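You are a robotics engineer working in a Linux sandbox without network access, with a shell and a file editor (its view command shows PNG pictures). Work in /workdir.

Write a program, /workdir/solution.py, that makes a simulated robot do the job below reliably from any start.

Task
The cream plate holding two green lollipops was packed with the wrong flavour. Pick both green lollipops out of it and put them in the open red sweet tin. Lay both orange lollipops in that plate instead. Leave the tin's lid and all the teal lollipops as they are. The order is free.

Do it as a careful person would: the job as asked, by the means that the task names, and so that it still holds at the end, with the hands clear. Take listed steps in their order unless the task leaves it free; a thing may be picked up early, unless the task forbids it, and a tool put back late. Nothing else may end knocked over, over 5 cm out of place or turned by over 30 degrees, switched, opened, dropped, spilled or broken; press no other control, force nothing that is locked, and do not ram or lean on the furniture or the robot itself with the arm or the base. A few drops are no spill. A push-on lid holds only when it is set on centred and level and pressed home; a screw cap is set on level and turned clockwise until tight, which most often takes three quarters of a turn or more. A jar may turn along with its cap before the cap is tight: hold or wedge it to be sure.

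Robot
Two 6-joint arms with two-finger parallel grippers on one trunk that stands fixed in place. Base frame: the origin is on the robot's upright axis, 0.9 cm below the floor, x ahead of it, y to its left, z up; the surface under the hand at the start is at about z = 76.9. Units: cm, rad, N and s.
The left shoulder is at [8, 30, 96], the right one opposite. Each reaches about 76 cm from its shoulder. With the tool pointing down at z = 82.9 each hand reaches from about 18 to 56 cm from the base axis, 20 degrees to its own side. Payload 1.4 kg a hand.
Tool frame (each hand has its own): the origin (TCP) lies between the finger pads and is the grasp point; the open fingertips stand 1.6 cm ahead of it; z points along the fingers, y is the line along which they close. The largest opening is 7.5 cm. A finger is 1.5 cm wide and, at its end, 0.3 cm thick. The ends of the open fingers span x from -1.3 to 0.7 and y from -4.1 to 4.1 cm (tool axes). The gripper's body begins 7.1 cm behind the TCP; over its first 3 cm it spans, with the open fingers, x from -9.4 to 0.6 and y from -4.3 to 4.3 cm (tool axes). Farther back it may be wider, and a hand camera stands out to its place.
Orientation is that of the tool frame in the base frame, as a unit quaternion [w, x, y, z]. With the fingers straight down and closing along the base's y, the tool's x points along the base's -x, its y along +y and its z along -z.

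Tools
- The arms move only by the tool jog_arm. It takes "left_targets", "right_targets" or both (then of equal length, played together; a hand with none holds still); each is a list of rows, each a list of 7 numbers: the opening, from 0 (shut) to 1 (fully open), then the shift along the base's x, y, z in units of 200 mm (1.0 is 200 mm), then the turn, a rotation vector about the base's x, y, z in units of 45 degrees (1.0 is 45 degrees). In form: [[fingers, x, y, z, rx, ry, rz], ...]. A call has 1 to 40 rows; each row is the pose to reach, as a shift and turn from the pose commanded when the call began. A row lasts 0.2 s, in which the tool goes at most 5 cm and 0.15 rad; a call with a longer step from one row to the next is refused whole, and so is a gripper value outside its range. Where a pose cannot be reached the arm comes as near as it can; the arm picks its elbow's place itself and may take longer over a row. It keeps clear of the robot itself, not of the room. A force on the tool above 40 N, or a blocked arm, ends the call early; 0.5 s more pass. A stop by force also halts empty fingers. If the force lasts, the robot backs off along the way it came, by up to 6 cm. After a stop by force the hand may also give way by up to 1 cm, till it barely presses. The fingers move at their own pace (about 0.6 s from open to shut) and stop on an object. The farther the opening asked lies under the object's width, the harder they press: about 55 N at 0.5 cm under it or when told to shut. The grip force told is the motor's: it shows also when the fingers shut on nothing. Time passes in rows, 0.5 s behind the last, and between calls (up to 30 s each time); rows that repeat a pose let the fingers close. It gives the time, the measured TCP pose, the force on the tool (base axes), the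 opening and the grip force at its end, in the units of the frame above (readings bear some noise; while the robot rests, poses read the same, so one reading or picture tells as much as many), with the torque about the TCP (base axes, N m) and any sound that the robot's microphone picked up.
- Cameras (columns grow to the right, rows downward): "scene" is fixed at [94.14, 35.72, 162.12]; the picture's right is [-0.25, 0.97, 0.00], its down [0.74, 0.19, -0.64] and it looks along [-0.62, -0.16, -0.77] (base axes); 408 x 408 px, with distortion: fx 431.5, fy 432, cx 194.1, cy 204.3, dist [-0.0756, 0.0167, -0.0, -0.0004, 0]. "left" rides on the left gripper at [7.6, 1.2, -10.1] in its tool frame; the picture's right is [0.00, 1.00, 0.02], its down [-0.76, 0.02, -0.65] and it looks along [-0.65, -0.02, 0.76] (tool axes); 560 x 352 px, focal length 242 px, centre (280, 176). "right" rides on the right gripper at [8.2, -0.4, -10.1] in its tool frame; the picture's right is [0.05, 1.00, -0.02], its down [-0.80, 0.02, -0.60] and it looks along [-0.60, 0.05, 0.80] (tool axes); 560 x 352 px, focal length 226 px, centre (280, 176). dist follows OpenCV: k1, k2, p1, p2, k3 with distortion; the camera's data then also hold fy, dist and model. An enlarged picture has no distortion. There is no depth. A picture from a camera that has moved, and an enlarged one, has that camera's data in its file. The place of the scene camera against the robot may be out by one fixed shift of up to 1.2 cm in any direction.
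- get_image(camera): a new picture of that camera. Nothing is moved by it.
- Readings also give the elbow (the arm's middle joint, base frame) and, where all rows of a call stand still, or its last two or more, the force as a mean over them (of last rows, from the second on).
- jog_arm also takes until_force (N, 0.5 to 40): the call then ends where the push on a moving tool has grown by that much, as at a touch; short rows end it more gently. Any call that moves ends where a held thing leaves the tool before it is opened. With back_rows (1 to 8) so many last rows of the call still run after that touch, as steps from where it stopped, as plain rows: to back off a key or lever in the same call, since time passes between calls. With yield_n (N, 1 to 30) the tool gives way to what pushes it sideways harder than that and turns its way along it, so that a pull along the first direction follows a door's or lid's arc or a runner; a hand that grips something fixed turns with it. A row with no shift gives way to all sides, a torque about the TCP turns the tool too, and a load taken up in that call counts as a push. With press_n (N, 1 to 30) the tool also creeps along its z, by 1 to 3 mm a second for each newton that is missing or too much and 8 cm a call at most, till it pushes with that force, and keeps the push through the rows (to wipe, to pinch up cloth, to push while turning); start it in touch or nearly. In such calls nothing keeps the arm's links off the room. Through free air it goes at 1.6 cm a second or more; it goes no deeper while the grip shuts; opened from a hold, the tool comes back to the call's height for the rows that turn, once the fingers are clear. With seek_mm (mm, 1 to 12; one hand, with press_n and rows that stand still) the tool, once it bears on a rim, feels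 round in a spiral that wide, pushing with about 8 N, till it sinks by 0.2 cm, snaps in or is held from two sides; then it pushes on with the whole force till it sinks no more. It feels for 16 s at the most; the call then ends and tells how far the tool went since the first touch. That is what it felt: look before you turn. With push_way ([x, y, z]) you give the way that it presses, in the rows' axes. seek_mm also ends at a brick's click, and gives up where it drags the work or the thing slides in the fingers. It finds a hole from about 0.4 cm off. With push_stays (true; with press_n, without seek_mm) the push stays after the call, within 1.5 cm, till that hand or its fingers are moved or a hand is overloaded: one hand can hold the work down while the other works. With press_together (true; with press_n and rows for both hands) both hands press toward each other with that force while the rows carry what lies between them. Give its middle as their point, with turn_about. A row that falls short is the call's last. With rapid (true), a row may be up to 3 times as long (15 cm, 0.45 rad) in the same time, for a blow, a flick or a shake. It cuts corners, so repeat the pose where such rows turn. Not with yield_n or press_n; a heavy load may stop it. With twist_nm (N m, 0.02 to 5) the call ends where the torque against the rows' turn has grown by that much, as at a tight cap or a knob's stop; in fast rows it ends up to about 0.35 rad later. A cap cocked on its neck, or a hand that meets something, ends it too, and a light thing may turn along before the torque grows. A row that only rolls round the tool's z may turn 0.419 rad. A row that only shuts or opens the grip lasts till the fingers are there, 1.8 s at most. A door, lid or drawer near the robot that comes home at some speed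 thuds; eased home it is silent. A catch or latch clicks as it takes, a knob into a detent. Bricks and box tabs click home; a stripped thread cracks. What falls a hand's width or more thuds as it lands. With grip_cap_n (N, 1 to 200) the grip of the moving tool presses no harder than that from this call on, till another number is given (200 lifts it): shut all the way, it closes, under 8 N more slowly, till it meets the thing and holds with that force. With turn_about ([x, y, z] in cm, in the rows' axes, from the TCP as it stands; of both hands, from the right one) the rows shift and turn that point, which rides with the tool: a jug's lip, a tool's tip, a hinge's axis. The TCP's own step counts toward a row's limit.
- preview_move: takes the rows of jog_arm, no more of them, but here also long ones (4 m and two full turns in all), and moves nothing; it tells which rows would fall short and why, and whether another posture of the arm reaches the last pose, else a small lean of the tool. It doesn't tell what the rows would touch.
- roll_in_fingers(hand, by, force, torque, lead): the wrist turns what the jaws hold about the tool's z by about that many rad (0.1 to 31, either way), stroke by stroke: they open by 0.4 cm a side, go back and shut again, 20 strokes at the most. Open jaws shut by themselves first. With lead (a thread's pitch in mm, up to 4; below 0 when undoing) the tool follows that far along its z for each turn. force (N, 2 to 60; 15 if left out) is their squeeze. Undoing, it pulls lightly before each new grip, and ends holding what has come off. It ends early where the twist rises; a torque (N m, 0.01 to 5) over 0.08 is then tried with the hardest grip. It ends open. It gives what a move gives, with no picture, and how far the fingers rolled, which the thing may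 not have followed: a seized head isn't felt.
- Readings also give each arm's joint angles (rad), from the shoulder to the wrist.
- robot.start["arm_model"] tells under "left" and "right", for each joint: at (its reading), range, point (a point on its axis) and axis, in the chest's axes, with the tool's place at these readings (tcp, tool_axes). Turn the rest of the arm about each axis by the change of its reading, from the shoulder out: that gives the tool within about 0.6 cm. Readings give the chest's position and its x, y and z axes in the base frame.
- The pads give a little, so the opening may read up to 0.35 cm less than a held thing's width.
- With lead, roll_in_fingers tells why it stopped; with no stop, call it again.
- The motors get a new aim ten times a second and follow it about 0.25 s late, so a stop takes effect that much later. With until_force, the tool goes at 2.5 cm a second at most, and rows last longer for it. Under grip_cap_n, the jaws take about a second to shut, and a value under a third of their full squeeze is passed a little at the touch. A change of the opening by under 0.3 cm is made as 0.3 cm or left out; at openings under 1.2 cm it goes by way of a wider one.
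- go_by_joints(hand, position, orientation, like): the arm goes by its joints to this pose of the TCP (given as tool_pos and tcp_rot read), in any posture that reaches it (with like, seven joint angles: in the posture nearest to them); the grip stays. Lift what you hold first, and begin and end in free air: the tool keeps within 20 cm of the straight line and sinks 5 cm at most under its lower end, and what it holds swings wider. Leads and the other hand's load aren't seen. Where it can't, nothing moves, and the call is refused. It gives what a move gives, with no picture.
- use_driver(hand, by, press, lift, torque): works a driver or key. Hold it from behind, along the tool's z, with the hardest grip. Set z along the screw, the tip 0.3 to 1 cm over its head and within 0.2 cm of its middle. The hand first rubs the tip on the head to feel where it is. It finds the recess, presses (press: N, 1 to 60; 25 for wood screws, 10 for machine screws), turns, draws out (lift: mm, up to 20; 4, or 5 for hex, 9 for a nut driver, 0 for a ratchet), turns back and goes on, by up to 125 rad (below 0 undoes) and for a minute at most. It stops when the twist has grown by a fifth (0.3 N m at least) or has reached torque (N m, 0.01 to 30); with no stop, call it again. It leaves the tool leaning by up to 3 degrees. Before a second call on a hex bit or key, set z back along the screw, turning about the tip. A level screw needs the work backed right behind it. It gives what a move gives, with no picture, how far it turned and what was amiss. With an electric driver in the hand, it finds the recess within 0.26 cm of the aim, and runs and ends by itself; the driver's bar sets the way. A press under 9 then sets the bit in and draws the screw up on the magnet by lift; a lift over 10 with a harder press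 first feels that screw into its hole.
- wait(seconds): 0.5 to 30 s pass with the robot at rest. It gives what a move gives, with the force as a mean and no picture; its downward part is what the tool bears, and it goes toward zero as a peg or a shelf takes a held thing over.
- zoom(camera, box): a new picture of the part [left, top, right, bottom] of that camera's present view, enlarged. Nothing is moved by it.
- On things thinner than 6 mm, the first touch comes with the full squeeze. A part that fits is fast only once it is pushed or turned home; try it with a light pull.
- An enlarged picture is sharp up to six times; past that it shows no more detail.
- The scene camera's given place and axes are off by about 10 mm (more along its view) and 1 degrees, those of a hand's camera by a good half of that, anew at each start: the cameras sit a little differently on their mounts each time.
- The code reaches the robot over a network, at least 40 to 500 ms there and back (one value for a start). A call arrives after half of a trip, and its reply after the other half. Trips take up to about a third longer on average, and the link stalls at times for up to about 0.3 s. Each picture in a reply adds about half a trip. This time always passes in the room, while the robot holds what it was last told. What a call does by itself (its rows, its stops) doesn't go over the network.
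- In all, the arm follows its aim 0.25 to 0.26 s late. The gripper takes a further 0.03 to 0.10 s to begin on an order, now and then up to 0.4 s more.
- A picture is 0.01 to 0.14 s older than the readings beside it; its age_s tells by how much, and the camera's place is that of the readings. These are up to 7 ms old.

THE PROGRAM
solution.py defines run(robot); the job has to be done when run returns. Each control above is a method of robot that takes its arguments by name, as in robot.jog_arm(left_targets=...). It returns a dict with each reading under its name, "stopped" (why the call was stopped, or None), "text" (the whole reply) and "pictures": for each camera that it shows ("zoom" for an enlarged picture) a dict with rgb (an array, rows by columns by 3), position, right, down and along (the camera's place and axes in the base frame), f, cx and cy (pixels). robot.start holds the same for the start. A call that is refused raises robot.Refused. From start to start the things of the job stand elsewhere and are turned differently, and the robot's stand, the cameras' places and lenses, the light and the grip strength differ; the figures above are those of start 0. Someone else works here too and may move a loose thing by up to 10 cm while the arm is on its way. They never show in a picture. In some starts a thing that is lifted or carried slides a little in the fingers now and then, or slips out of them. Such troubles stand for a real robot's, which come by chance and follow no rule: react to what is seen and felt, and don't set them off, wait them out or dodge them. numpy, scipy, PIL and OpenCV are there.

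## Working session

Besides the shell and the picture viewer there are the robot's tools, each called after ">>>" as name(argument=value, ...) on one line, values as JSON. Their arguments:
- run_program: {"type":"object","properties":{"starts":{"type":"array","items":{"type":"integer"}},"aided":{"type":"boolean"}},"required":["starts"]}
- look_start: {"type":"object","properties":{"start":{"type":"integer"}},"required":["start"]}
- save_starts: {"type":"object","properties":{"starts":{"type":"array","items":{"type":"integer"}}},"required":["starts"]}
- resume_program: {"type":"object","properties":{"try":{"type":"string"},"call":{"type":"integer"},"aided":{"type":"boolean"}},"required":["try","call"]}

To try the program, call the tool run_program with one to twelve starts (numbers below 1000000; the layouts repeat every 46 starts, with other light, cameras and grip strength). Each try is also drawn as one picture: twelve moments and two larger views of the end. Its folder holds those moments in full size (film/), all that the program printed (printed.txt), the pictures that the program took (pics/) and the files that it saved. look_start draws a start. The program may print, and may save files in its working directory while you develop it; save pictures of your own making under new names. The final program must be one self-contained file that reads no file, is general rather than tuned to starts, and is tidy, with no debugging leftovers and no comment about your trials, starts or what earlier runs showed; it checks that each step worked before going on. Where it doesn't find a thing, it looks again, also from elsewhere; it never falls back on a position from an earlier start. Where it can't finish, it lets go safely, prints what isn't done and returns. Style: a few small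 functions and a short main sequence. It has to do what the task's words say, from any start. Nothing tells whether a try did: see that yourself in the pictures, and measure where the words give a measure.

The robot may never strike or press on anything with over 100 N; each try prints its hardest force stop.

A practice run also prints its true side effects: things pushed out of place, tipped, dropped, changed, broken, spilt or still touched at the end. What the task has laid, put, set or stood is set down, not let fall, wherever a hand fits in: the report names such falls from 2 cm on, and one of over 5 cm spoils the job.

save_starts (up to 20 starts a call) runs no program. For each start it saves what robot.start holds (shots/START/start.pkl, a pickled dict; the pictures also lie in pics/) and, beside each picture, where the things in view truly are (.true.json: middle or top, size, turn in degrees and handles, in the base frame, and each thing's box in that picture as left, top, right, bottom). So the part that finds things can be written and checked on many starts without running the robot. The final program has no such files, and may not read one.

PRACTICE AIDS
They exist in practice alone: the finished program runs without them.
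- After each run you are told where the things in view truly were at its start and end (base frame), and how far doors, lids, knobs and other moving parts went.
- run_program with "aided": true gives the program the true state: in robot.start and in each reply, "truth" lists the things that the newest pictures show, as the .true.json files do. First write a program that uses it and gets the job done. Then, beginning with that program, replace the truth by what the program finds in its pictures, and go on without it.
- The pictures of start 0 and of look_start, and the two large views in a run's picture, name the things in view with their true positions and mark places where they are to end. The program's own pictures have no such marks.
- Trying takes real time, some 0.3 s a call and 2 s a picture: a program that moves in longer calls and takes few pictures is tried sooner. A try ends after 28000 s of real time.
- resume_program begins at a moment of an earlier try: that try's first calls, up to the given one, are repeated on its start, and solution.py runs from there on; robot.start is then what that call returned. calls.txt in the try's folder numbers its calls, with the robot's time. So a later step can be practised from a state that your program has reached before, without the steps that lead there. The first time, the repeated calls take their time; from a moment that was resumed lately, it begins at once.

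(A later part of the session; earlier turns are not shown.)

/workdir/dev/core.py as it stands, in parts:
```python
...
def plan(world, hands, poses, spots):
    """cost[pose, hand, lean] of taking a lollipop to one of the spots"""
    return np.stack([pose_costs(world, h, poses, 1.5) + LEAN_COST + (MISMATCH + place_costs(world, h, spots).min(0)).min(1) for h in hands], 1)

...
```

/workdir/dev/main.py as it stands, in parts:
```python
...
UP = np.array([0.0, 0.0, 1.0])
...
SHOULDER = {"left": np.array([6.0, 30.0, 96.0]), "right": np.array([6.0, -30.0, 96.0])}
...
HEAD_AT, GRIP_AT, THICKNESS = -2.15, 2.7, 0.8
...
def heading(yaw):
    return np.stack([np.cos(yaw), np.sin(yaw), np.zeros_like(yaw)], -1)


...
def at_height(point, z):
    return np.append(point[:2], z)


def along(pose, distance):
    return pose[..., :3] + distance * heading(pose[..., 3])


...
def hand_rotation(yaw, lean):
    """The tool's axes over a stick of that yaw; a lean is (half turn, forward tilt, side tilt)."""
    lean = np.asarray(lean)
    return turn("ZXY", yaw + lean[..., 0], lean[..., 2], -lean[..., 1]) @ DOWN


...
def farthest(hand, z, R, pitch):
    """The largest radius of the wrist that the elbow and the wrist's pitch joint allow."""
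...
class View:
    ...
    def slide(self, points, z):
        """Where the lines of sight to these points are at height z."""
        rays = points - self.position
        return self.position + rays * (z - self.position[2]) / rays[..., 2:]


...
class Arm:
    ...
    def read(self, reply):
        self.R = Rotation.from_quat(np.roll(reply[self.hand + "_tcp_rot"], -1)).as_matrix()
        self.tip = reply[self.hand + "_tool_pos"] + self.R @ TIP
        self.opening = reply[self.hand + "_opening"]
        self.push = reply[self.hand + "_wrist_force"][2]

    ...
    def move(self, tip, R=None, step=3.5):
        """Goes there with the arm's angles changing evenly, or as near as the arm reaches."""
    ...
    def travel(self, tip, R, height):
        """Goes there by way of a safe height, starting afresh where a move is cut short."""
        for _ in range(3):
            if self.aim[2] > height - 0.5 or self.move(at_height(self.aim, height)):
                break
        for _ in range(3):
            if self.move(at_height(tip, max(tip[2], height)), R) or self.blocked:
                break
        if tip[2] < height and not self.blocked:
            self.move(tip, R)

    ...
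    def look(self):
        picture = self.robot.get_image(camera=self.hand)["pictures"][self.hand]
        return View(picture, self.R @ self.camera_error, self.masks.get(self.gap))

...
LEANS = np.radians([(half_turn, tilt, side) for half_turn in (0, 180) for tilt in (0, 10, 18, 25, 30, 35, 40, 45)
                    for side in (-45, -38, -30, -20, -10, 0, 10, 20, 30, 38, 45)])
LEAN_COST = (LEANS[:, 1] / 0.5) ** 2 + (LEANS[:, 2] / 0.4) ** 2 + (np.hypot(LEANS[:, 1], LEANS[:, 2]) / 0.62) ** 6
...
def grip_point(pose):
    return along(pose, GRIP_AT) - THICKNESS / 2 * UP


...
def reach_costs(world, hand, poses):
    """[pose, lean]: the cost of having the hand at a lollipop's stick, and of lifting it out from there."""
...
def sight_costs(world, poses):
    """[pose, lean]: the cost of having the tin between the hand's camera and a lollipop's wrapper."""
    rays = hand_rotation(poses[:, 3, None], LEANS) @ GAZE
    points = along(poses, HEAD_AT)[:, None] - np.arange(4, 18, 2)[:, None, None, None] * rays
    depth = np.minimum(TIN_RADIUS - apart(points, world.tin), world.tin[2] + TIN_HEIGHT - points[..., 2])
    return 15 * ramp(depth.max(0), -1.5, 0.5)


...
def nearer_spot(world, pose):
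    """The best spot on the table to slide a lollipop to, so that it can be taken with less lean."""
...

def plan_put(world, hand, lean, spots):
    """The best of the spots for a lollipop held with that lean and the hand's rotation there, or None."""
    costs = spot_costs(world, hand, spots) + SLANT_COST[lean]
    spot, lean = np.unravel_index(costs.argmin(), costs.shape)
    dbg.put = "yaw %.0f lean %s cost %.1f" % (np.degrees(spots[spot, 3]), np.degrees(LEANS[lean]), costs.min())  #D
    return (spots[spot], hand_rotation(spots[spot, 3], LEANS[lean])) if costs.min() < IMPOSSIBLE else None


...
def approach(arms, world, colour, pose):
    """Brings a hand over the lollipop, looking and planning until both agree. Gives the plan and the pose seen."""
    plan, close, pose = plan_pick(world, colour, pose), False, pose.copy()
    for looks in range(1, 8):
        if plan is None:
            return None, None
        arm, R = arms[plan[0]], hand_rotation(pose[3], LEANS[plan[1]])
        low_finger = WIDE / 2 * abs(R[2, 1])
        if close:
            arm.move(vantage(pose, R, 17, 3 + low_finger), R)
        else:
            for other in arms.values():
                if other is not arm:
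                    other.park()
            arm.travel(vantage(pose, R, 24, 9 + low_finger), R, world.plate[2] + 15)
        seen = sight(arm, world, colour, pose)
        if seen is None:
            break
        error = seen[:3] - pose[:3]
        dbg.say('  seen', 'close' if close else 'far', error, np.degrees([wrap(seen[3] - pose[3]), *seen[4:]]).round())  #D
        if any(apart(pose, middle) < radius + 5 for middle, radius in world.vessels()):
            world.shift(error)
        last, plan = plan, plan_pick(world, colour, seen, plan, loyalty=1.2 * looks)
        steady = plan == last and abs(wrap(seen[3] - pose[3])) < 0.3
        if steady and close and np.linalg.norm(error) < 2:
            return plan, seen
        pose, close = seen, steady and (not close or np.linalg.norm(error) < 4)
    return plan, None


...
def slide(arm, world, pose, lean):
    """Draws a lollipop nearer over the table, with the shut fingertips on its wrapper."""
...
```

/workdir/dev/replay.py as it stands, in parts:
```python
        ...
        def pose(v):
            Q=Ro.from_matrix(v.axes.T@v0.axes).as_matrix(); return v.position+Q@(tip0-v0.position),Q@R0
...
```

```bash
cd /workdir && cp dev/main.py dev/main_v6.py && cat dev/dbg.py && cat dev/build.sh dev/sum.sh && cat dev/touch.py && diff dev/main_v5.py dev/main.py | head -250
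```

```text
import numpy as np, cv2, pickle
np.set_printoptions(precision=2,suppress=True,linewidth=200)
S=dict(truth=None,t=0,fits=[],trace=[],robot=None); put=None
class Proxy:
    def __init__(s,r): s._r=r; s.start=r.start; s.Refused=r.Refused
    def __getattr__(s,n):
        f=getattr(s._r,n)
        def call(**k):
            r=f(**k); S['t']=r.get('t',S['t'])
            if r.get('truth') and r.get('pictures'): S['truth']=r['truth']
            if r.get('sound'): say('SOUND',r['sound'])
            return r
        return call
def start(r):
    S.update(truth=None,t=0,fits=[],trace=[],aided='truth' in r.start,log=open('log.txt','w')); S['robot']=Proxy(r); return S['robot']
def say(*a):
    if S.get('log'): print('%5.0f'%S['t'],*a,file=S['log'],flush=True)
    else: print(*a)
def stopped(r): say('STOPPED',[l for l in r['text'].split('\n') if not l.startswith(('left_','right_','chest','t:','right joints','left joints'))])
def fit(view,name,q,pose):
    from scipy.spatial.transform import Rotation as Ro
    im=(np.nan_to_num(view.rgb,nan=.5)*255).astype(np.uint8).copy(); R=Ro.from_euler('ZYX',pose[3:]).as_matrix()
    if name in('plate','tin'):
        r,z=(12,3.4) if name=='plate' else (7.3,8); a=np.linspace(0,6.28,40); P=np.c_[r*np.cos(a),r*np.sin(a),z+0*a]
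    else: P=np.array([(-5.35,-2.72,0),(-5.35,2.72,0),(1.05,2.72,0),(1.05,-2.72,0),(5.35,0,0),(2.7,0,0)])
    for u in view.project(pose[:3]+P@R.T): cv2.circle(im,tuple(int(round(x)) for x in np.clip(u,-99,9999)),3,(255,0,255),-1)
    k=min(264/im.shape[1],166/im.shape[0]); im=cv2.resize(im,None,fx=k,fy=k,interpolation=cv2.INTER_AREA); o=np.zeros((166,264,3),np.uint8); o[:im.shape[0],:im.shape[1]]=im[:166,:264,::-1]
    cv2.putText(o,'%.0f %s %.2f'%(S['t'],name,q),(2,12),0,0.45,(0,255,255),1); S['fits'].append((S['t'],name,q,o,view.rgb.shape))
def trace(arm,tip,first=False):
    if first: S['trace']=[]
    S['trace'].append('%.1f/%.1f/%.1f'%(arm.tip[2]-tip[2],np.hypot(*(arm.tip-tip)[:2]),arm.push))
def quality(): return 'q %.2f'%S['fits'][-1][2]
def flush(): return ' '.join(S['trace'][-7:])
def held(arm,head):
    if not S['aided']: return ''
    S['robot'].get_image(camera=arm.hand); L=[t for t in S['truth'] if t['name']=='lollipop']
    if not L: return 'none'
    hd=lambda t:np.array(t['centre'])-2.15*np.array([np.cos(np.radians(t['yaw'])),np.sin(np.radians(t['yaw'])),0])
    p=arm.tip+arm.R@head; t=min(L,key=lambda t:np.linalg.norm(hd(t)-p)); T=[x for x in S['truth'] if x['name']=='sweet tin']
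    s=f"| true-head {hd(t)-p} yaw {t['yaw']} tilt {t['tilt']}"
    if T and np.hypot(*(hd(t)-T[0]['centre'])[:2])<7: s+=f" in tin {hd(t)-T[0]['centre']+[0,0,4]}"
    P=[x for x in S['truth'] if x['name']=='plate']
    if P and np.hypot(*(hd(t)-P[0]['centre'])[:2])<12: s+=f" on plate {hd(t)-P[0]['centre']+[0,0,1.7]}"
    return s
def world(camera,w):
    if S.get('aided'):
        S['robot'].get_image(camera='scene'); say('TRUE',[(t['name'],t['centre'][:2],t['yaw']) for t in S['truth'] if t['name'] in('plate',)])
    f=lambda L:[(*np.round(p[:3],1).tolist(),round(np.degrees(p[3]))%360) for p in L]
    say('WORLD',camera,'plate',w.plate,'tin',w.tin,round(np.degrees(w.pile_yaw)),'g',f(w.green),'o',f(w.orange),'free',len(w.free))
def end():
    L=[f[3] for f in S['fits']]
    pickle.dump([(t,n,q,cv2.imencode('.jpg',o)[1],sh) for t,n,q,o,sh in S['fits']],open('fits.pkl','wb'))
    print('t',S['t'])
#!/bin/bash
# build.sh debug|final
cd /workdir
if [ "$1" = final ]; then grep -v '  #D$' dev/main.py > solution.py; else cp dev/main.py solution.py; fi
python3 -m py_compile solution.py && wc -l solution.py
#!/bin/bash
# sum.sh RUNPREFIX
for d in /workdir/runs/$1_start*; do echo "== $(basename $d) $(grep -c shut $d/log.txt) picks; cam $(grep 'camera error' $d/log.txt | sed 's/.*error//' | tr '\n' ' ') tinq $(grep ' aim ' $d/log.txt | awk '{print $NF}' | sort -n | head -1) pale $(grep ' pale ' $d/log.txt | awk '{print $NF}' | sort -n | head -1) $(grep -E ' down .*in tin' $d/log.txt | sed 's/.*in tin//' | tr '\n' ' ')"; grep -E "MISS|STOPPED|SOUND|lifted 0.0 |WORLD (left|right)" $d/log.txt | cut -c1-170; done
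python3 - $1 <<'P'
import sys,glob,numpy as np
for d in sorted(glob.glob(f'/workdir/runs/{sys.argv[1]}_start*')):
    T=[eval(l.split('TRUE')[1]) for l in open(d+'/log.txt') if 'TRUE' in l]; T=[t[0] for t in T if t]
    print(d.split('start')[1],'plate steps',' '.join('%.1f/%+.0f'%(np.hypot(*np.subtract(a[1],b[1])),(b[2]-a[2]+180)%360-180) for a,b in zip(T,T[1:])))
P
import re,glob,sys,collections,numpy as np
T=collections.defaultdict(list)
for pat in sys.argv[1:]:
  for f in sorted(glob.glob(f'/workdir/runs/{pat}_*/log.txt')):
    first=True
    for l in open(f):
        m=re.search(r"plan \w+ .*\('(\w+)', \d+, '\w+'\) \[(.*?)\]",l)
        if m: lean=[float(x) for x in m[2].split()]; first=True
        m=re.search(r'touch q ([\d.]+) \[(.*?)\].* ([-\d.]+)/[-\d.]+/[-\d.]+$',l.strip())
        if m and first:
            e=[float(x) for x in m[2].split()]; sg=np.sign(lean[2])*(1 if lean[0]==0 else -1)
            T[(lean[0],0 if lean[1]<5 else 14 if lean[1]<20 else 30)].append([float(m[1]),e[0],e[1]*sg,e[2],float(m[3])]); first=False
np.set_printoptions(precision=2,suppress=True)
for k in sorted(T): a=np.array(T[k]); print(k,len(a),'median q,along,lat,z,h',np.median(a,0),'sd',a.std(0))
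23c23
< WIDE = 7.5
---
> NARROW, AJAR, WIDE = 2.4, 3.6, 7.5
414,415c414,415
<             pressing = len(pushes) > 1 and self.push > np.median(pushes) + (3 if stuck else 6)
<             if pressing or stuck > (1 if gently and error[2] > -1.5 else 5):
---
>             force, patience = (2, 1) if gently and error[2] > -1.5 else (3, 5)
>             if stuck > patience or (len(pushes) > 1 and self.push > np.median(pushes) + (force if stuck else 6)):
449c449
<             for gap in (0, WIDE):
---
>             for gap in (0, NARROW, AJAR, WIDE):
471a472,473
> # Fingers that lean far sideways get the stick by their very ends, and may squeeze it out.
> PINCH_COST = LEAN_COST + 12 * ramp(np.abs(LEANS[:, 2]), 0.44, 0.66)
522c524
<     return np.stack(costs, 1) + sight_costs(world, poses)[:, None] + LEAN_COST
---
>     return np.stack(costs, 1) + sight_costs(world, poses)[:, None] + PINCH_COST
557c559
<     cost = 0.5 * overlap(spots, world.green + world.orange, [(world.plate, PLATE_RADIUS), (world.tin, TIN_RADIUS)], 3.5)
---
>     cost = 0.5 * overlap(spots, world.green + world.orange, world.vessels(), 3.5)
563a566,581
> def nearer_spot(world, pose):
>     """The best spot on the table to slide a lollipop to, so that it can be taken with less lean."""
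>     spots = pose[:4] + np.pad(7 * heading(np.radians(np.arange(100, 270, 20))), ((0, 0), (0, 1)))
>     others = sorted(world.green + world.orange, key=lambda other: apart(other, pose))[1:]
>     cost = np.min([reach_costs(world, hand, spots) + PINCH_COST for hand in SHOULDER], (0, 2))
>     cost += 5 + 2 * overlap(spots, others, world.vessels(), 1.5)
>     return np.append(spots[cost.argmin()], cost.min())
> 
> 
> def slide_costs(world, pose):
>     """[hand, lean]: the cost of sliding a lollipop nearer with the fingertips on its wrapper."""
>     pressed = np.append(along(pose, HEAD_AT - GRIP_AT) + THICKNESS * UP, pose[3])[None]
>     costs = np.concatenate([reach_costs(world, hand, pressed) for hand in SHOULDER])
>     return costs + sight_costs(world, pose[None]) + 0.2 * LEAN_COST + nearer_spot(world, pose)[4]
> 
> 
570a589,594
>     goal = "tin" if colour == "green" else "plate"
>     costs = {goal: carry_costs(world, pose[None], spots_for(world, colour, goal))[0]}
>     if world.free and (costs[goal].min() > 4 or last[2] == "table"):
>         costs["table"] = carry_costs(world, pose[None], spots_for(world, colour, "table"))[0]
>     if apart(pose, world.plate) > PLATE_RADIUS and all(apart(pose, shoulder) > 55 for shoulder in SHOULDER.values()):
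>         costs["nearer"] = slide_costs(world, pose)
572,577c596,599
<     for place in ("tin" if colour == "green" else "plate", "table"):
<         if place != "table" or (world.free and (min(plans.values()) > 4 or last[2] == "table")):
<             costs = carry_costs(world, pose[None], spots_for(world, colour, place))[0]
<             for hand, row in zip(SHOULDER, costs):
<                 row += sum(1.5 * (SLANT_COST[lean] < 2) for other, lean in world.tried if other == hand)
<                 plans.update({(hand, lean, place): cost for lean, cost in enumerate(row)})
---
>     for place, rows in costs.items():
>         for hand, row in zip(SHOULDER, rows):
>             row += sum(1.5 * (SLANT_COST[lean] < 2) for other, lean in world.tried if other == hand)
>             plans.update({(hand, lean, place): cost for lean, cost in enumerate(row)})
606a629,631
>     def vessels(self):
>         return [(self.plate, PLATE_RADIUS), (self.tin, TIN_RADIUS)]
> 
717c742
<         if apart(pose, world.plate) < PLATE_RADIUS + 5 or apart(pose, world.tin) < TIN_RADIUS + 6:
---
>         if any(apart(pose, middle) < radius + 5 for middle, radius in world.vessels()):
727c752,773
< def take(arm, pose, lean, gap):
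---
> def straddle(arm, colour, pose, R):
>     """Sets the open fingertips down astride the stick, anew while they are seen to be off. Gives the pose, or None."""
>     low_finger = arm.gap / 2 * abs(R[2, 1])
>     offset = at_height(1.1 * R[2, 1] * R[:, 1], low_finger)  # the lower finger has to sweep the stick in
>     for height in (3.5, 2.5, 2.5):
>         point = grip_point(pose) + offset
>         arm.move(point + height * UP, R)
>         if not arm.lower(point, 2.5) and arm.tip[2] > point[2] + 1.5:
>             return None
>         view, guess = arm.look(), np.r_[pose[:2], arm.tip[2] - low_finger + THICKNESS / 2, pose[3:]]
>         quality, seen = fit(view, lollipop_score(view, colour, pose), guess, (0.7, 0.7, 0.3, 0.1, 0.03, 0.03))
>         error = (grip_point(seen) + offset - arm.tip) @ turn("Z", pose[3])
>         dbg.fit(view, 'touch', quality, seen); dbg.say('  touch q %.2f' % quality, error, dbg.flush())  #D
>         if quality < 0.5:
>             break
>         pose = seen
>         if np.abs(error[:2]).max() < 0.6:
>             break
>     return pose
> 
> 
> def take(arm, colour, pose, lean, gap):
729,733c775,777
<     R = hand_rotation(pose[3], LEANS[lean])
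<     point = grip_point(pose) + at_height(0.45 * gap * R[2, 1] * R[:, 1], 0)  # the lower finger sweeps the stick in
<     arm.gap, low_finger = gap, gap / 2 * abs(R[2, 1])
<     arm.move(point + (3.5 + low_finger) * UP, R)
<     if not arm.lower(point + low_finger * UP, 2.5) and arm.tip[2] > point[2] + 1.5:
---
>     arm.gap, R = gap, hand_rotation(pose[3], LEANS[lean])
>     pose = straddle(arm, colour, pose, R)
>     if pose is None:
735a780
>         rise = (arm.gap - narrower) / 2 * abs(R[2, 1])
737c782
<         arm.move(arm.aim - (0.05 + low_finger / 2) * UP)
---
>         arm.move(arm.aim - (0.05 + rise) * UP)
738a784
>     point = grip_point(pose)
746a793,803
> def slide(arm, world, pose, lean):
>     """Draws a lollipop nearer over the table, with the shut fingertips on its wrapper."""
>     point, way = along(pose, HEAD_AT) + THICKNESS / 2 * UP, nearer_spot(world, pose)[:3] - pose[:3]
>     arm.gap = 0
>     arm.move(point + 3 * UP, hand_rotation(pose[3], LEANS[lean]))
>     if arm.lower(point, 2.5):
>         dbg.say('  press', way, dbg.flush())  #D
>         arm.move(arm.aim + way - 0.7 * UP, step=0.7)
>     dbg.say('  slid', arm.tip - point, arm.push)  #D
> 
> 
816a874,875
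>         if in_tin:
>             arm.move(arm.aim + at_height(np.clip(tip - arm.tip, -1, 1), 0))
839c898,903
<     head = None if pose is None else take(arm, pose, lean, gap=2.4 if world.in_plate(pose) else 3.0)
---
>     if pose is None:
>         return False
>     if place == "nearer":
>         slide(arm, world, pose, lean)
>         return False
>     head = take(arm, colour, pose, lean, NARROW if world.in_plate(pose) and abs(LEANS[lean, 2]) < 0.3 else AJAR)
```

```bash
cd /workdir && cut -c1-220 runs/028_start168/log.txt | head -120; cat dev/t12.py
```

```text
   16 camera error [-0.15  0.73  0.81]
   29 camera error [ 0.65 -0.13 -0.75]
   33 TRUE [('plate', [60.7, -0.4], -112.0)]
   33 WORLD scene plate [60.86  0.01 76.1 ] tin [59.44 25.69 76.11] 185 g [(62.3, 2.5, 76.9, 332), (60.2, -2.7, 76.9, 338)] o [(69.3, -23.7, 76.9, 343), (51.4, -19.8, 77.0, 61)] free 30
   33 plan green [62.25  2.49 76.9  -0.48] ('right', 41, 'table') [ 0. 25. 30.] cost 15.3
   45   seen far [0.66 0.27 2.72] [-4. -2.  3.]
   45 plan green [62.92  2.76 79.62  5.73] ('right', 52, 'table') [ 0. 30. 30.] cost 17.8
   50   seen far [0.17 0.48 0.18] [-0. -2.  2.]
   53   seen close [ 0.15 -0.34 -0.57] [ 1. -1.  4.]
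   62   touch q 0.82 [ 1.26 -0.38 -0.55] 3.6/0.1/0.7 2.2/0.0/1.0 1.8/0.2/0.7 0.5/0.1/1.3 0.5/0.2/2.1 0.4/0.3/2.6 0.4/0.3/4.1
   68   touch q 1.03 [ 0.06  0.68 -0.09] 2.2/0.7/-0.7 2.4/0.3/1.5 1.1/0.3/0.9 0.2/0.3/0.2 0.1/0.1/0.8 0.2/0.2/2.9 0.1/0.2/4.7
   78   touch q 0.98 [ 0.32  0.3  -0.25] 1.3/1.2/2.1 0.6/1.2/1.0 0.1/1.1/1.7 0.1/1.0/1.5 0.2/0.6/2.2 0.1/0.6/3.3 0.2/0.3/4.9
   82   shut [-0.39  0.22  0.41] F 4.5 1.3/1.2/2.1 0.6/1.2/1.0 0.1/1.1/1.7 0.1/1.0/1.5 0.2/0.6/2.2 0.1/0.6/3.3 0.2/0.3/4.9
   83   lifted 0.16 | true-head [-1.59 -1.64 -2.79] yaw -28.0 tilt 2 on plate [-1.4   2.11  3.4 ]
   95   over yaw 90 lean [ 0. 30. 20.] cost 6.5 | true-head [ 0.09 -0.38 -0.49] yaw 92.0 tilt 5
  110   down [-0.43 -0.15 -1.91] 0.16 -0.6/0.1/3.0 -1.1/0.0/0.6 -1.5/0.1/1.9 -2.0/0.1/1.0 -2.1/0.1/2.2 -2.3/0.1/3.4 -2.3/0.1/5.1 | true-head [ 0.11 -0.36 -0.42] yaw 92.0 tilt 1
  120 TRUE [('plate', [61.7, 0.0], -111.0)]
  120 WORLD scene plate [62.86  0.86 78.47] tin [60.5  26.17 78.45] 185 g [(61.3, -2.2, 79.4, 338), (46.8, -11.4, 79.4, 94)] o [(70.4, -23.3, 79.3, 343), (52.4, -19.3, 79.3, 61)] free 29
  120 plan green [61.31 -2.17 79.35 -0.38] ('right', 51, 'table') [ 0. 30. 20.] cost 9.8
  132   seen far [ 0.98  0.23 -0.6 ] [-2. -3. -2.]
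  135   seen close [-0.26 -0.11 -0.29] [-2. -2. -4.]
  143   touch q 1.11 [-0.03  0.11 -0.24] 2.2/0.1/0.9 1.7/0.3/2.3 0.3/0.2/-1.0 0.2/0.2/3.0 0.2/0.1/2.3 0.3/0.3/3.0 0.2/0.4/4.3
  147   shut [0.34 0.71 0.52] F 4.3 2.2/0.1/0.9 1.7/0.3/2.3 0.3/0.2/-1.0 0.2/0.2/3.0 0.2/0.1/2.3 0.3/0.3/3.0 0.2/0.4/4.3
  148   lifted 0.16 | true-head [-1.61 -1.66 -2.47] yaw -24.0 tilt 5 on plate [-3.76 -2.43  2.6 ]
  157   over yaw 60 lean [ 0. 30. 10.] cost 5.9 | true-head [ 0.82 -1.4  -1.42] yaw 63.0 tilt 6
  169   down [0.03 0.03 0.11] 0.16 2.3/0.1/1.9 1.3/0.2/4.2 0.6/0.3/2.8 -0.1/0.2/1.4 -0.5/0.2/2.8 -0.6/0.1/4.4 -0.6/0.1/6.8 | true-head [ 0.8  -1.26 -1.26] yaw 63.0 tilt 9
  178 TRUE [('plate', [62.5, 0.0], -113.0)]
  178 WORLD scene plate [64.47  1.28 77.52] tin [61.15 26.23 77.54] 185 g [(47.4, 2.5, 78.4, 57), (47.4, -11.3, 78.4, 94)] o [(71.0, -23.1, 78.3, 343), (53.0, -19.2, 78.4, 61)] free 30
  178 plan green [47.35  2.47 78.37  1.  ] ('left', 115, 'tin') [180.  18.   0.] cost 1.0
  187   seen far [-0.61 -1.61 -1.75] [-7.  0. -1.]
  190   seen close [ 0.26 -0.26 -0.11] [ 1.  1. -2.]
  198   touch q 0.92 [ 0.29  0.34 -0.51] 1.9/0.3/2.0 1.8/0.4/2.2 1.1/0.3/1.3 0.7/0.1/2.8 0.4/0.1/2.1 0.3/0.1/4.7 0.3/0.1/5.7
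  201   shut [-0.21 -1.23  0.13] F 3.4 1.9/0.3/2.0 1.8/0.4/2.2 1.1/0.3/1.3 0.7/0.1/2.8 0.4/0.1/2.1 0.3/0.1/4.7 0.3/0.1/5.7
  203   lifted 0.16 | true-head [-0.1  -0.09 -0.17] yaw 54.0 tilt 2
  210   scene tin [ 0.08 -0.06  0.13] q 0.99
  210   aim 16.0 [-0.9  -1.88 -2.12] q 1.25
  210   pale 0.86
  213   scene tin [ 0.06 -0.05  0.08] q 1.07
  213   aim 16.0 [ 0.34 -0.49 -0.27] q 1.39
  213   pale 0.92
  215   aim 11.5 [ 0.07 -0.13  0.1 ] q 1.41
  215   pale 0.91
  215   over yaw 190 lean [180.  18.   0.] cost 0.5 | true-head [ 0.49  0.42 -0.1 ] yaw -167.0 tilt 2 in tin [ 1.99  0.58 10.7 ]
  223   down [0.22 0.01 0.49] 0.16 4.2/0.0/2.0 3.5/0.1/1.2 2.5/0.1/1.1 1.8/0.2/2.5 1.3/0.1/2.8 0.9/0.1/1.9 0.5/0.2/3.1 | true-head [ 0.49  0.39 -0.02] yaw -167.0 tilt 3 in tin [2.49 0.38 4.8 ]
  231 TRUE [('plate', [63.0, -0.5], -115.0)]
  231 WORLD scene plate [64.38 -2.11 75.22] tin [60.65 23.72 75.28] 185 g [(46.9, -13.8, 76.1, 94)] o [(70.5, -25.6, 76.1, 343), (52.5, -21.7, 76.1, 61)] free 31
  231 plan green [ 46.94 -13.77  76.13   1.64] ('left', 116, 'tin') [180.  18.  10.] cost 1.6
  240   seen far [-0.32  1.66  1.1 ] [-5.  0.  0.]
  241   seen close [ 0.06 -0.25 -0.25] [ 0. -0. -0.]
  249   touch q 0.88 [ 0.42  0.19 -0.15] 1.6/0.0/0.0 1.4/0.2/0.5 0.6/0.1/0.6 0.5/0.1/0.3 0.4/0.3/1.4 -0.0/0.3/2.4 -0.1/0.3/5.1
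  253   shut [-0.41 -0.16  0.11] F 3.6 1.6/0.0/0.0 1.4/0.2/0.5 0.6/0.1/0.6 0.5/0.1/0.3 0.4/0.3/1.4 -0.0/0.3/2.4 -0.1/0.3/5.1
  254   lifted 0.16 | true-head [-0.14 -0.04 -0.63] yaw 92.0 tilt 2
  259   scene tin [ 0.08 -0.05  0.06] q 1.12
  259   aim 16.0 [-0.1   0.42 -0.09] q 1.36
  259   pale 0.88
  262   aim 11.5 [ 0.03 -0.15  0.47] q 1.50
  262   pale 0.88
  262   over yaw 180 lean [180.  18.  10.] cost 0.2 | true-head [ 0.48  0.   -0.27] yaw -177.0 tilt 1 in tin [ 1.85  0.01 10.  ]
  270   down [-0.02  0.02  1.27] 0.16 4.5/0.1/1.6 3.5/0.0/1.0 2.7/0.1/-0.5 1.7/0.1/1.5 1.1/0.1/0.5 1.0/0.1/0.6 0.8/0.3/1.8 | true-head [ 0.45  0.15 -0.2 ] yaw -177.0 tilt 1 in tin [2.15 0.31 6.5 ]
  278 TRUE [('plate', [63.0, -0.5], -115.0)]
  278 WORLD scene plate [64.31 -1.85 75.61] tin [60.56 24.   75.67] 185 g [] o [(70.5, -25.4, 76.4, 343), (52.5, -21.5, 76.5, 61)] free 30
  278 plan orange [ 70.48 -25.37  76.45  -0.29] ('right', 61, 'nearer') [ 0. 35. 10.] cost 7.4
  286   seen far [0.48 1.88 1.28] [-4. -6.  1.]
  288   seen close [0.69 0.2  0.18] [-0. -6.  2.]
  298   press [-7.  0.  0.] 1.3/0.0/1.0 0.7/0.2/1.1 0.1/0.2/1.1 -0.4/0.1/1.2 -0.4/0.3/1.9 -0.5/0.3/3.6 -0.5/0.3/5.3
  301   slid [-4.1   0.13 -0.63] 1.1
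  301 MISS 1
  308 TRUE [('plate', [63.0, -0.5], -115.0)]
  308 WORLD scene plate [64.31 -1.85 75.6 ] tin [60.56 23.99 75.68] 185 g [] o [(80.2, -23.2, 76.5, 341), (52.5, -21.5, 76.5, 61)] free 30
  308 plan orange [ 52.46 -21.47  76.46   1.06] ('right', 15, 'plate') [  0.  10. -10.] cost 2.4
  315   seen far [0.53 2.08 0.51] [-6. -3. -3.]
  316   seen close [-0.84  0.44 -0.2 ] [-0. -2. -2.]
  324   touch q 1.57 [-0.19  0.5  -0.27] 2.2/0.2/1.6 1.2/0.2/1.6 0.7/0.1/1.5 0.2/0.1/1.6 -0.0/0.1/4.3 -0.0/0.1/4.6 -0.1/0.1/5.9
  328   shut [-0.12  0.09  0.26] F 7.8 2.2/0.2/1.6 1.2/0.2/1.6 0.7/0.1/1.5 0.2/0.1/1.6 -0.0/0.1/4.3 -0.0/0.1/4.6 -0.1/0.1/5.9
  329   lifted 0.16 | true-head [ 0.06 -1.04 -0.76] yaw 59.0 tilt 1
  334   scene plate [ 0.01 -0.02  0.07] q 1.24
  336   over yaw 135 lean [  0.  10. -20.] cost 2.1 | true-head [-0.78 -0.8  -1.68] yaw 139.0 tilt 11 on plate [-1.08 -5.61  4.8 ]
  346   down [-0.46 -0.23  2.04] 0.16 4.1/0.3/0.1 2.7/0.2/0.5 2.0/0.2/1.7 1.9/0.1/2.8 1.9/0.1/3.0 1.8/0.2/3.2 1.7/0.2/4.0 | true-head [-0.64 -0.64 -1.19] yaw 138.0 tilt 18 on plate [-1.1  -5.14  1.7 ]
  357 TRUE [('plate', [63.0, -0.5], -115.0)]
  357 WORLD scene plate [64.25 -1.89 75.59] tin [60.55 24.   75.67] 185 g [] o [(80.2, -23.2, 76.5, 340), (60.3, -4.0, 76.5, 140)] free 31
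  357 plan orange [ 80.21 -23.17  76.51  -0.34] ('right', 126, 'plate') [180.  25.   0.] cost 102.0
  357 MISS 1
  357 TRUE [('plate', [63.0, -0.5], -115.0)]
  357 WORLD scene plate [64.25 -1.89 75.59] tin [60.55 24.   75.69] 185 g [] o [(80.2, -23.2, 76.5, 340), (60.3, -4.0, 76.5, 140)] free 31
  357 plan orange [ 80.2  -23.17  76.5   -0.34] ('right', 126, 'plate') [180.  25.   0.] cost 102.0
  357 MISS 2
  357 TRUE [('plate', [63.0, -0.5], -115.0)]
  357 WORLD scene plate [64.25 -1.89 75.59] tin [60.57 23.99 75.67] 185 g [] o [(80.2, -23.2, 76.5, 340), (60.3, -4.0, 76.5, 140)] free 31
  357 plan orange [ 80.2  -23.17  76.48  -0.34] ('right', 126, 'plate') [180.  25.   0.] cost 102.0
  357 MISS 3
  357 TRUE [('plate', [63.0, -0.5], -115.0)]
  357 WORLD scene plate [64.25 -1.9  75.6 ] tin [60.54 23.99 75.7 ] 185 g [] o [(80.2, -23.2, 76.5, 340), (60.3, -4.0, 76.5, 140)] free 31
  357 plan orange [ 80.21 -23.17  76.51  -0.34] ('right', 126, 'plate') [180.  25.   0.] cost 102.0
  357 MISS 4
  357 TRUE [('plate', [63.0, -0.5], -115.0)]
  357 WORLD scene plate [64.25 -1.9  75.6 ] tin [60.55 24.   75.65] 185 g [] o [(80.2, -23.2, 76.5, 340), (60.3, -4.0, 76.5, 140)] free 31
  357 plan orange [ 80.21 -23.17  76.5   -0.34] ('right', 126, 'plate') [180.  25.   0.] cost 102.0
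  357 MISS 5
  357 TRUE [('plate', [63.0, -0.5], -115.0)]
  357 WORLD scene plate [64.25 -1.9  75.6 ] tin [60.57 23.99 75.66] 185 g [] o [(80.2, -23.2, 76.5, 340), (60.3, -4.0, 76.5, 140)] free 31
  357 plan orange [ 80.2  -23.18  76.48  -0.34] ('right', 126, 'plate') [180.  25.   0.] cost 102.0
  357 MISS 6
  357 TRUE [('plate', [63.0, -0.5], -115.0)]
  357 WORLD scene plate [64.26 -1.9  75.61] tin [60.56 24.   75.68] 185 g [] o [(80.2, -23.2, 76.5, 340), (60.3, -4.0, 76.5, 140)] free 31
  357 plan orange [ 80.2  -23.17  76.48  -0.34] ('right', 126, 'plate') [180.  25.   0.] cost 102.0
  357 MISS 7
  357 TRUE [('plate', [63.0, -0.5], -115.0)]
  357 WORLD scene plate [64.26 -1.9  75.6 ] tin [60.56 23.98 75.69] 185 g [] o [(80.2, -23.2, 76.5, 340), (60.3, -4.0, 76.5, 140)] free 31
  357 plan orange [ 80.21 -23.17  76.5    5.94] ('right', 126, 'plate') [180.  25.   0.] cost 102.0
  357 MISS 8
  357 TRUE [('plate', [63.0, -0.5], -115.0)]
  357 WORLD scene plate [64.26 -1.9  75.61] tin [60.55 23.99 75.7 ] 185 g [] o [(80.2, -23.2, 76.5, 341), (60.3, -4.0, 76.5, 140)] free 31
import sys,numpy as np,time
sys.path.insert(0,'/workdir/dev'); import truth, main as M, dbg
dbg.say=lambda *a:None
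for s in range(36):
    S=truth.sort(truth.things(s)); st=truth.load(s); w=M.World()
    P=lambda t:np.array([*t['centre'],np.radians(t['yaw']),0,0])
    w.plate=M.at_height(np.array(S['plate']['centre']),S['table']); w.tin=M.at_height(np.array(S['tin']['centre']),S['table']); w.pile_yaw=np.pi
    w.green=[P(t) for t in S['green']]; w.orange=[P(t) for t in S['orange']]
    w.corner=np.minimum(np.min([t[:2] for t in [w.plate,w.tin]+w.orange],0),(99,-30))
    w.free=M.free_places(M.View(st['pictures']['scene']),w); line=f'{s:2d} free {len(w.free):2d}'
    for c,L in (('green',w.green),('orange',w.orange)):
        for p in L:
            pl=M.plan_pick(w,c,p)
            if pl is None: line+=' | NONE'; continue
            if pl[2]=='nearer': line+=' | SLIDE %s %s'%(pl[0][0],np.degrees(M.LEANS[pl[1]]).round()); continue
            sp=M.spots_for(w,c,pl[2]); cost=M.carry_costs(w,p[None],sp)[0][['left','right'].index(pl[0]),pl[1]]; put=M.plan_put(w,pl[0],pl[1],sp)
            line+=' | %s %s %s %.1f'%(pl[0][0],'/'.join('%d'%round(x) for x in np.degrees(M.LEANS[pl[1]])),pl[2] if pl[2]!='table' else 'T(%d,%d)'%tuple(put[0][:2]),cost)
    print(line)
```

```bash
cd /workdir && python3 - <<'E'
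s=open('dev/main.py').read()
def rep(a,b):
    global s
    assert s.count(a)==1,(s.count(a),a)
    s=s.replace(a,b)
rep('''            force, patience = (2, 1) if gently and error[2] > -1.5 else (3, 5)
            if stuck > patience or (len(pushes) > 1 and self.push > np.median(pushes) + (force if stuck else 6)):
''','''            pressing = len(pushes) > 1 and self.push > np.median(pushes) + (3 if stuck else 6)
            if pressing or stuck > (1 if gently and error[2] > -1.5 else 5):
''')
rep('''        if in_tin:
            arm.move(arm.aim + at_height(np.clip(tip - arm.tip, -1, 1), 0))
''','')
rep('''for side in (-45, -38, -30, -20, -10, 0, 10, 20, 30, 38, 45)])''','''for side in (-55, -45, -38, -30, -20, -10, 0, 10, 20, 30, 38, 45, 55)])''')
rep('''def slide_costs(world, pose):
    """[hand, lean]: the cost of sliding a lollipop nearer with the fingertips on its wrapper."""
    pressed = np.append(along(pose, HEAD_AT - GRIP_AT) + THICKNESS * UP, pose[3])[None]
    costs = np.concatenate([reach_costs(world, hand, pressed) for hand in SHOULDER])
    return costs + sight_costs(world, pose[None]) + 0.2 * LEAN_COST + nearer_spot(world, pose)[4]
''','''def crosswise(hand, pose):
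    """The pose turned about its wrapper to lie across the arm. A hand that is set by it reaches farthest."""
    head = along(pose, HEAD_AT)
    yaw = np.arctan2(head[0] - SHOULDER[hand][0], SHOULDER[hand][1] - head[1])
    return np.append(head - HEAD_AT * heading(yaw), yaw)


def slide_costs(world, pose):
    """[hand, lean]: the cost of sliding a lollipop nearer with the fingertips on its wrapper."""
    costs = []
    for hand in SHOULDER:
        turned = crosswise(hand, pose)
        pressed = np.append(along(turned, HEAD_AT - GRIP_AT) + THICKNESS * UP, turned[3])
        costs.append(reach_costs(world, hand, pressed[None]) + sight_costs(world, turned[None]))
    return np.concatenate(costs) + 0.2 * LEAN_COST + nearer_spot(world, pose)[4]
''')
rep('''def plan_put(world, hand, lean, spots):''','''def pick_rotation(pose, hand, lean, place):
    return hand_rotation((crosswise(hand, pose) if place == "nearer" else pose)[3], LEANS[lean])


def plan_put(world, hand, lean, spots):''')
rep('''        arm, R = arms[plan[0]], hand_rotation(pose[3], LEANS[plan[1]])
''','''        arm, R = arms[plan[0]], pick_rotation(pose, *plan)
''')
rep('''def slide(arm, world, pose, lean):''','''def slide(arm, world, pose, R):''')
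rep('''    arm.move(point + 3 * UP, hand_rotation(pose[3], LEANS[lean]))
''','''    arm.move(point + 3 * UP, R)
''')
rep('''        slide(arm, world, pose, lean)
''','''        slide(arm, world, pose, pick_rotation(pose, *plan))
''')
rep('''    for height in (3.5, 2.5, 2.5):
        point = grip_point(pose) + offset
        arm.move(point + height * UP, R)
''','''    for _ in range(3):
        point = grip_point(pose) + offset
        arm.move(point + 3.5 * UP, R)
''')
rep('''        view, guess = arm.look(), np.r_[pose[:2], arm.tip[2] - low_finger + THICKNESS / 2, pose[3:]]
''','''        floor = arm.tip[2] - low_finger - 0.7 * abs(R[2, 0])
        view, guess = arm.look(), np.r_[pose[:2], floor + THICKNESS / 2, pose[3:]]
''')
rep('''        if np.abs(error[:2]).max() < 0.6:
''','''        if (np.abs(error[:2]) < (0.8, 0.6)).all():
''')
open('dev/main.py','w').write(s)
E
dev/build.sh debug && time python3 dev/t12.py > /tmp/new4.txt; diff /tmp/new3.txt /tmp/new4.txt
```

```text
958 solution.py
27c27
< 26 free 41 | l 180/0/-20 tin 1.6 | l 180/10/-10 tin 0.8 | r 0/0/0 plate 0.2 | SLIDE r [ 0.  0. 38.]
---
> 26 free 41 | l 180/0/-20 tin 1.6 | l 180/10/-10 tin 0.8 | r 0/0/0 plate 0.2 | SLIDE r [  0.   0. -38.]
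real	1m33.828s
user	1m29.667s
sys	0m3.645s
```

>>> run_program(starts=[168,118,26,102,139,124], aided=true)

```text
start 168: the program ran to its end; ended at 518 s after 456 calls; force stops 0; side effects: none; picture: runs/029_start168/film.png
truly, at the start (base frame, cm): lollipop middle [63.1, 1.4, 76.9], turned -27.0 degrees; tin top [60.3, 23.9, 76.2], turned -93.0 degrees; lollipop middle [61.1, -3.4, 76.9], turned -22.0 degrees; lollipop middle [51.9, -19.8, 76.2], turned 59.0 degrees; plate middle [60.7, -0.4, 77.5], turned -112.0 degrees; lollipop middle [69.1, -23.6, 76.2], turned -16.0 degrees; sweet tin middle [60.3, 23.9, 79.8], turned -93.0 degrees; lollipop middle [60.5, 25.2, 79.8], turned 137.0 degrees; lollipop middle [60.5, 22.5, 79.0], turned -138.0 degrees; lollipop middle [60.1, 24.6, 78.2], turned 157.0 degrees; lollipop middle [60.1, 23.1, 77.4], turned -158.0 degrees
truly, at the end (base frame, cm): lollipop middle [60.2, 24.1, 81.4], turned -177.0 degrees; tin top [60.3, 23.9, 76.2], turned -93.0 degrees; lollipop middle [59.8, 23.6, 80.6], turned -167.0 degrees; lollipop middle [62.5, -3.9, 76.8], turned -15.0 degrees; plate middle [62.1, -0.9, 77.5], turned -83.0 degrees; lollipop middle [65.6, -0.8, 77.1], turned -53.0 degrees; lollipop gift pack middle [36.4, -69.4, 89.8], turned -50.0 degrees; lollipop gift pack middle [37.0, -69.2, 85.8], turned 135.0 degrees; lollipop gift pack middle [37.6, -68.9, 81.8], turned -55.0 degrees; lollipop gift pack middle [37.8, -68.9, 77.8], turned 135.0 degrees; sweet tin middle [60.3, 23.9, 79.8], turned -93.0 degrees
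Done.
t 515.6

start 118: the program ran to its end; ended at 320 s after 249 calls; force stops 0; side effects: none; picture: runs/029_start118/film.png
truly, at the start (base frame, cm): lollipop middle [55.3, -3.4, 77.1], turned -108.0 degrees; lollipop middle [50.4, -1.8, 77.1], turned -107.0 degrees; lollipop middle [46.1, -27.2, 76.4], turned 119.0 degrees; plate middle [53.3, -1.1, 77.7], turned 162.0 degrees; lollipop middle [71.9, -24.0, 76.4], turned -88.0 degrees; sweet tin middle [56.5, 21.3, 80.0], turned -93.0 degrees; lollipop middle [56.7, 22.6, 80.0], turned 137.0 degrees; lollipop middle [56.7, 19.8, 79.2], turned -138.0 degrees; lollipop middle [56.4, 22.0, 78.4], turned 157.0 degrees
truly, at the end (base frame, cm): lollipop middle [56.5, 20.7, 80.8], turned -160.0 degrees; tin top [56.5, 21.3, 76.4], turned -93.0 degrees; lollipop middle [56.4, 20.6, 81.6], turned -162.0 degrees; lollipop middle [51.7, -3.5, 77.0], turned -74.0 degrees; plate middle [53.6, -1.8, 77.7], turned 162.0 degrees; lollipop middle [55.8, -4.4, 77.2], turned -105.0 degrees; lollipop gift pack middle [39.2, -68.0, 90.0], turned 16.0 degrees; lollipop gift pack middle [39.0, -67.8, 86.0], turned -159.0 degrees; lollipop gift pack middle [38.9, -67.4, 82.0], turned 11.0 degrees; lollipop gift pack middle [38.9, -67.3, 78.0], turned -159.0 degrees; sweet tin middle [56.5, 21.3, 80.0], turned -93.0 degrees; lollipop middle [56.8, 22.6, 80.0], turned 136.0 degrees; lollipop middle [56.7, 19.8, 79.2], turned -139.0 degrees; lollipop middle [56.4, 22.0, 78.4], turned 156.0 degrees; lollipop middle [56.3, 20.4, 77.6], turned -158.0 degrees; lollipop middle [56.2, 21.3, 76.8], turned 177.0 degrees
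Done.
t 316.7

start 26: the program ran to its end; ended at 379 s after 338 calls; force stops 0; side effects: none; picture: runs/029_start26/film.png
truly, at the start (base frame, cm): lollipop middle [55.3, -3.4, 77.1], turned -108.0 degrees; tin top [56.5, 21.3, 76.4], turned -93.0 degrees; lollipop middle [50.4, -1.8, 77.1], turned -107.0 degrees; lollipop middle [46.1, -27.2, 76.4], turned 119.0 degrees; plate middle [53.3, -1.2, 77.7], turned 162.0 degrees; lollipop middle [71.8, -24.0, 76.4], turned -88.0 degrees; sweet tin middle [56.5, 21.3, 80.0], turned -93.0 degrees; lollipop middle [56.8, 22.6, 80.0], turned 137.0 degrees; lollipop middle [56.7, 19.8, 79.2], turned -138.0 degrees; lollipop middle [56.4, 22.0, 78.4], turned 157.0 degrees; lollipop middle [56.3, 20.4, 77.6], turned -158.0 degrees
truly, at the end (base frame, cm): lollipop middle [55.1, 20.6, 80.5], turned -162.0 degrees; tin top [56.5, 21.3, 76.4], turned -93.0 degrees; lollipop middle [55.6, 20.9, 81.4], turned -178.0 degrees; lollipop middle [51.2, -3.6, 77.0], turned -85.0 degrees; plate middle [53.8, -2.3, 77.7], turned 168.0 degrees; lollipop middle [56.1, -2.6, 77.0], turned -75.0 degrees; lollipop gift pack middle [39.1, -68.1, 90.0], turned 16.0 degrees; lollipop gift pack middle [39.0, -67.8, 86.0], turned -159.0 degrees; lollipop gift pack middle [38.9, -67.4, 82.0], turned 11.0 degrees; lollipop gift pack middle [38.9, -67.3, 78.0], turned -159.0 degrees; sweet tin middle [56.5, 21.3, 80.0], turned -93.0 degrees; lollipop middle [57.0, 22.5, 80.0], turned 137.0 degrees; lollipop middle [56.9, 19.7, 79.2], turned -138.0 degrees; lollipop middle [56.5, 21.9, 78.4], turned 157.0 degrees; lollipop middle [56.4, 20.4, 77.6], turned -158.0 degrees; lollipop middle [56.2, 21.3, 76.8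], turned 177.0 degrees
Done.
t 376.4

start 102: the program ran to its end; ended at 352 s after 337 calls; force stops 0; side effects: none; picture: runs/029_start102/film.png
truly, at the start (base frame, cm): lollipop middle [49.0, -10.1, 78.0], turned 2.0 degrees; lollipop middle [49.2, -15.3, 78.0], turned 8.0 degrees; lollipop middle [44.7, -40.8, 77.3], turned -40.0 degrees; plate middle [47.6, -12.8, 78.6], turned -88.0 degrees; lollipop middle [62.3, -28.8, 77.3], turned -165.0 degrees; lollipop middle [46.1, 10.5, 80.9], turned 145.0 degrees; sweet tin middle [46.1, 9.2, 80.9], turned -85.0 degrees; lollipop middle [46.4, 7.8, 80.1], turned -130.0 degrees; lollipop middle [45.8, 9.9, 79.3], turned 165.0 degrees; lid middle [65.8, 15.8, 79.1], turned -102.0 degrees; lollipop gift pack middle [43.2, -66.5, 82.9], turned 42.0 degrees; lollipop gift pack middle [43.8, -67.0, 90.9], turned 47.0 degrees; lollipop gift pack middle [43.5, -66.8, 86.9], turned -128.0 degrees; lollipop gift pack middle [43.2, -66.5, 78.9], turned -128.0 degrees
truly, at the end (base frame, cm): lollipop middle [45.4, 9.3, 82.5], turned 160.0 degrees; lollipop middle [45.0, 9.0, 81.7], turned 159.0 degrees; lollipop middle [48.1, -14.8, 78.0], turned 3.0 degrees; plate middle [47.7, -11.6, 78.6], turned -84.0 degrees; lollipop middle [48.0, -9.4, 77.8], turned 151.0 degrees; lollipop gift pack middle [43.8, -67.0, 90.9], turned 47.0 degrees; lollipop gift pack middle [43.5, -66.8, 86.9], turned -128.0 degrees; lollipop gift pack middle [43.2, -66.5, 82.9], turned 42.0 degrees; lollipop middle [45.6, 10.3, 80.9], turned 145.0 degrees; sweet tin middle [46.1, 9.2, 80.9], turned -85.0 degrees; lollipop middle [45.5, 9.9, 79.3], turned 165.0 degrees; lollipop gift pack middle [43.2,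 -66.5, 78.9], turned -128.0 degrees
Done.
t 349.5

start 139: the program ran to its end; ended at 333 s after 322 calls; force stops 0; side effects: none; picture: runs/029_start139/film.png
truly, at the start (base frame, cm): lollipop middle [54.7, 9.9, 76.4], turned 82.0 degrees; tin top [53.3, 30.3, 75.8], turned -88.0 degrees; lollipop middle [59.8, 10.0, 76.4], turned 81.0 degrees; lollipop middle [46.1, -16.8, 75.8], turned -26.0 degrees; plate middle [57.0, 9.0, 77.1], turned -9.0 degrees; lollipop middle [66.5, -27.6, 75.8], turned -109.0 degrees; sweet tin middle [53.3, 30.3, 79.4], turned -88.0 degrees; lollipop middle [53.4, 31.7, 79.4], turned 142.0 degrees; lollipop middle [53.6, 28.9, 78.6], turned -133.0 degrees; lollipop middle [53.1, 31.0, 77.8], turned 162.0 degrees; lollipop middle [53.2, 29.5, 77.0], turned -153.0 degrees
truly, at the end (base frame, cm): lollipop middle [53.0, 30.3, 80.9], turned 171.0 degrees; lollipop middle [60.6, 9.3, 76.4], turned 67.0 degrees; plate middle [57.8, 9.1, 77.1], turned -15.0 degrees; lollipop middle [55.4, 9.5, 76.2], turned -121.0 degrees; lollipop gift pack middle [40.3, -62.1, 89.4], turned -19.0 degrees; lollipop gift pack middle [40.3, -61.9, 85.4], turned 166.0 degrees; lollipop gift pack middle [40.5, -61.4, 81.4], turned -24.0 degrees; sweet tin middle [53.3, 30.3, 79.4], turned -88.0 degrees; lollipop middle [53.4, 31.7, 79.3], turned 142.0 degrees; lollipop middle [53.6, 28.9, 78.5], turned -133.0 degrees; lollipop middle [53.1, 31.0, 77.7], turned 162.0 degrees; lollipop gift pack middle [40.5, -61.4, 77.4], turned 166.0 degrees; lollipop middle [53.2, 29.5, 77.0], turned -153.0 degrees
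Done.
t 330.7

start 124: the program ran to its end; ended at 426 s after 335 calls; force stops 0; side effects: none; picture: runs/029_start124/film.png
truly, at the start (base frame, cm): lollipop middle [55.9, -2.7, 77.5], turned 98.0 degrees; tin top [50.1, 17.6, 76.8], turned -86.0 degrees; lollipop middle [61.2, -2.9, 77.3], turned 94.0 degrees; lollipop middle [52.5, -32.3, 76.8], turned 23.0 degrees; plate middle [58.7, -3.7, 78.1], turned 9.0 degrees; lollipop middle [64.9, -27.4, 76.8], turned -105.0 degrees; lollipop middle [50.2, 18.9, 80.4], turned 144.0 degrees; sweet tin middle [50.1, 17.6, 80.4], turned -86.0 degrees; lollipop middle [50.5, 16.1, 79.6], turned -131.0 degrees; lollipop middle [49.8, 18.3, 78.8], turned 164.0 degrees; lollipop middle [50.0, 16.7, 78.0], turned -151.0 degrees; lollipop middle [49.8, 17.6, 77.2], turned -176.0 degrees
truly, at the end (base frame, cm): lollipop middle [49.9, 17.6, 82.0], turned -178.0 degrees; tin top [50.1, 17.6, 76.8], turned -86.0 degrees; lollipop middle [49.5, 18.1, 81.2], turned -179.0 degrees; lollipop middle [57.4, -5.7, 77.5], turned 110.0 degrees; plate middle [59.2, -4.1, 78.1], turned 8.0 degrees; lollipop middle [62.2, -5.3, 77.5], turned -81.0 degrees; lollipop gift pack middle [45.8, -63.1, 90.4], turned 8.0 degrees; lollipop gift pack middle [45.7, -62.8, 86.4], turned -167.0 degrees; lollipop middle [49.8, 19.2, 80.4], turned 143.0 degrees; sweet tin middle [50.1, 17.6, 80.4], turned -86.0 degrees; lollipop gift pack middle [45.6, -62.4, 82.4], turned 3.0 degrees; lollipop middle [50.2, 16.3, 79.6], turned -131.0 degrees; lollipop gift pack middle [45.6, -62.3, 78.4], turned -167.0 degrees
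Done.
t 423.1
```

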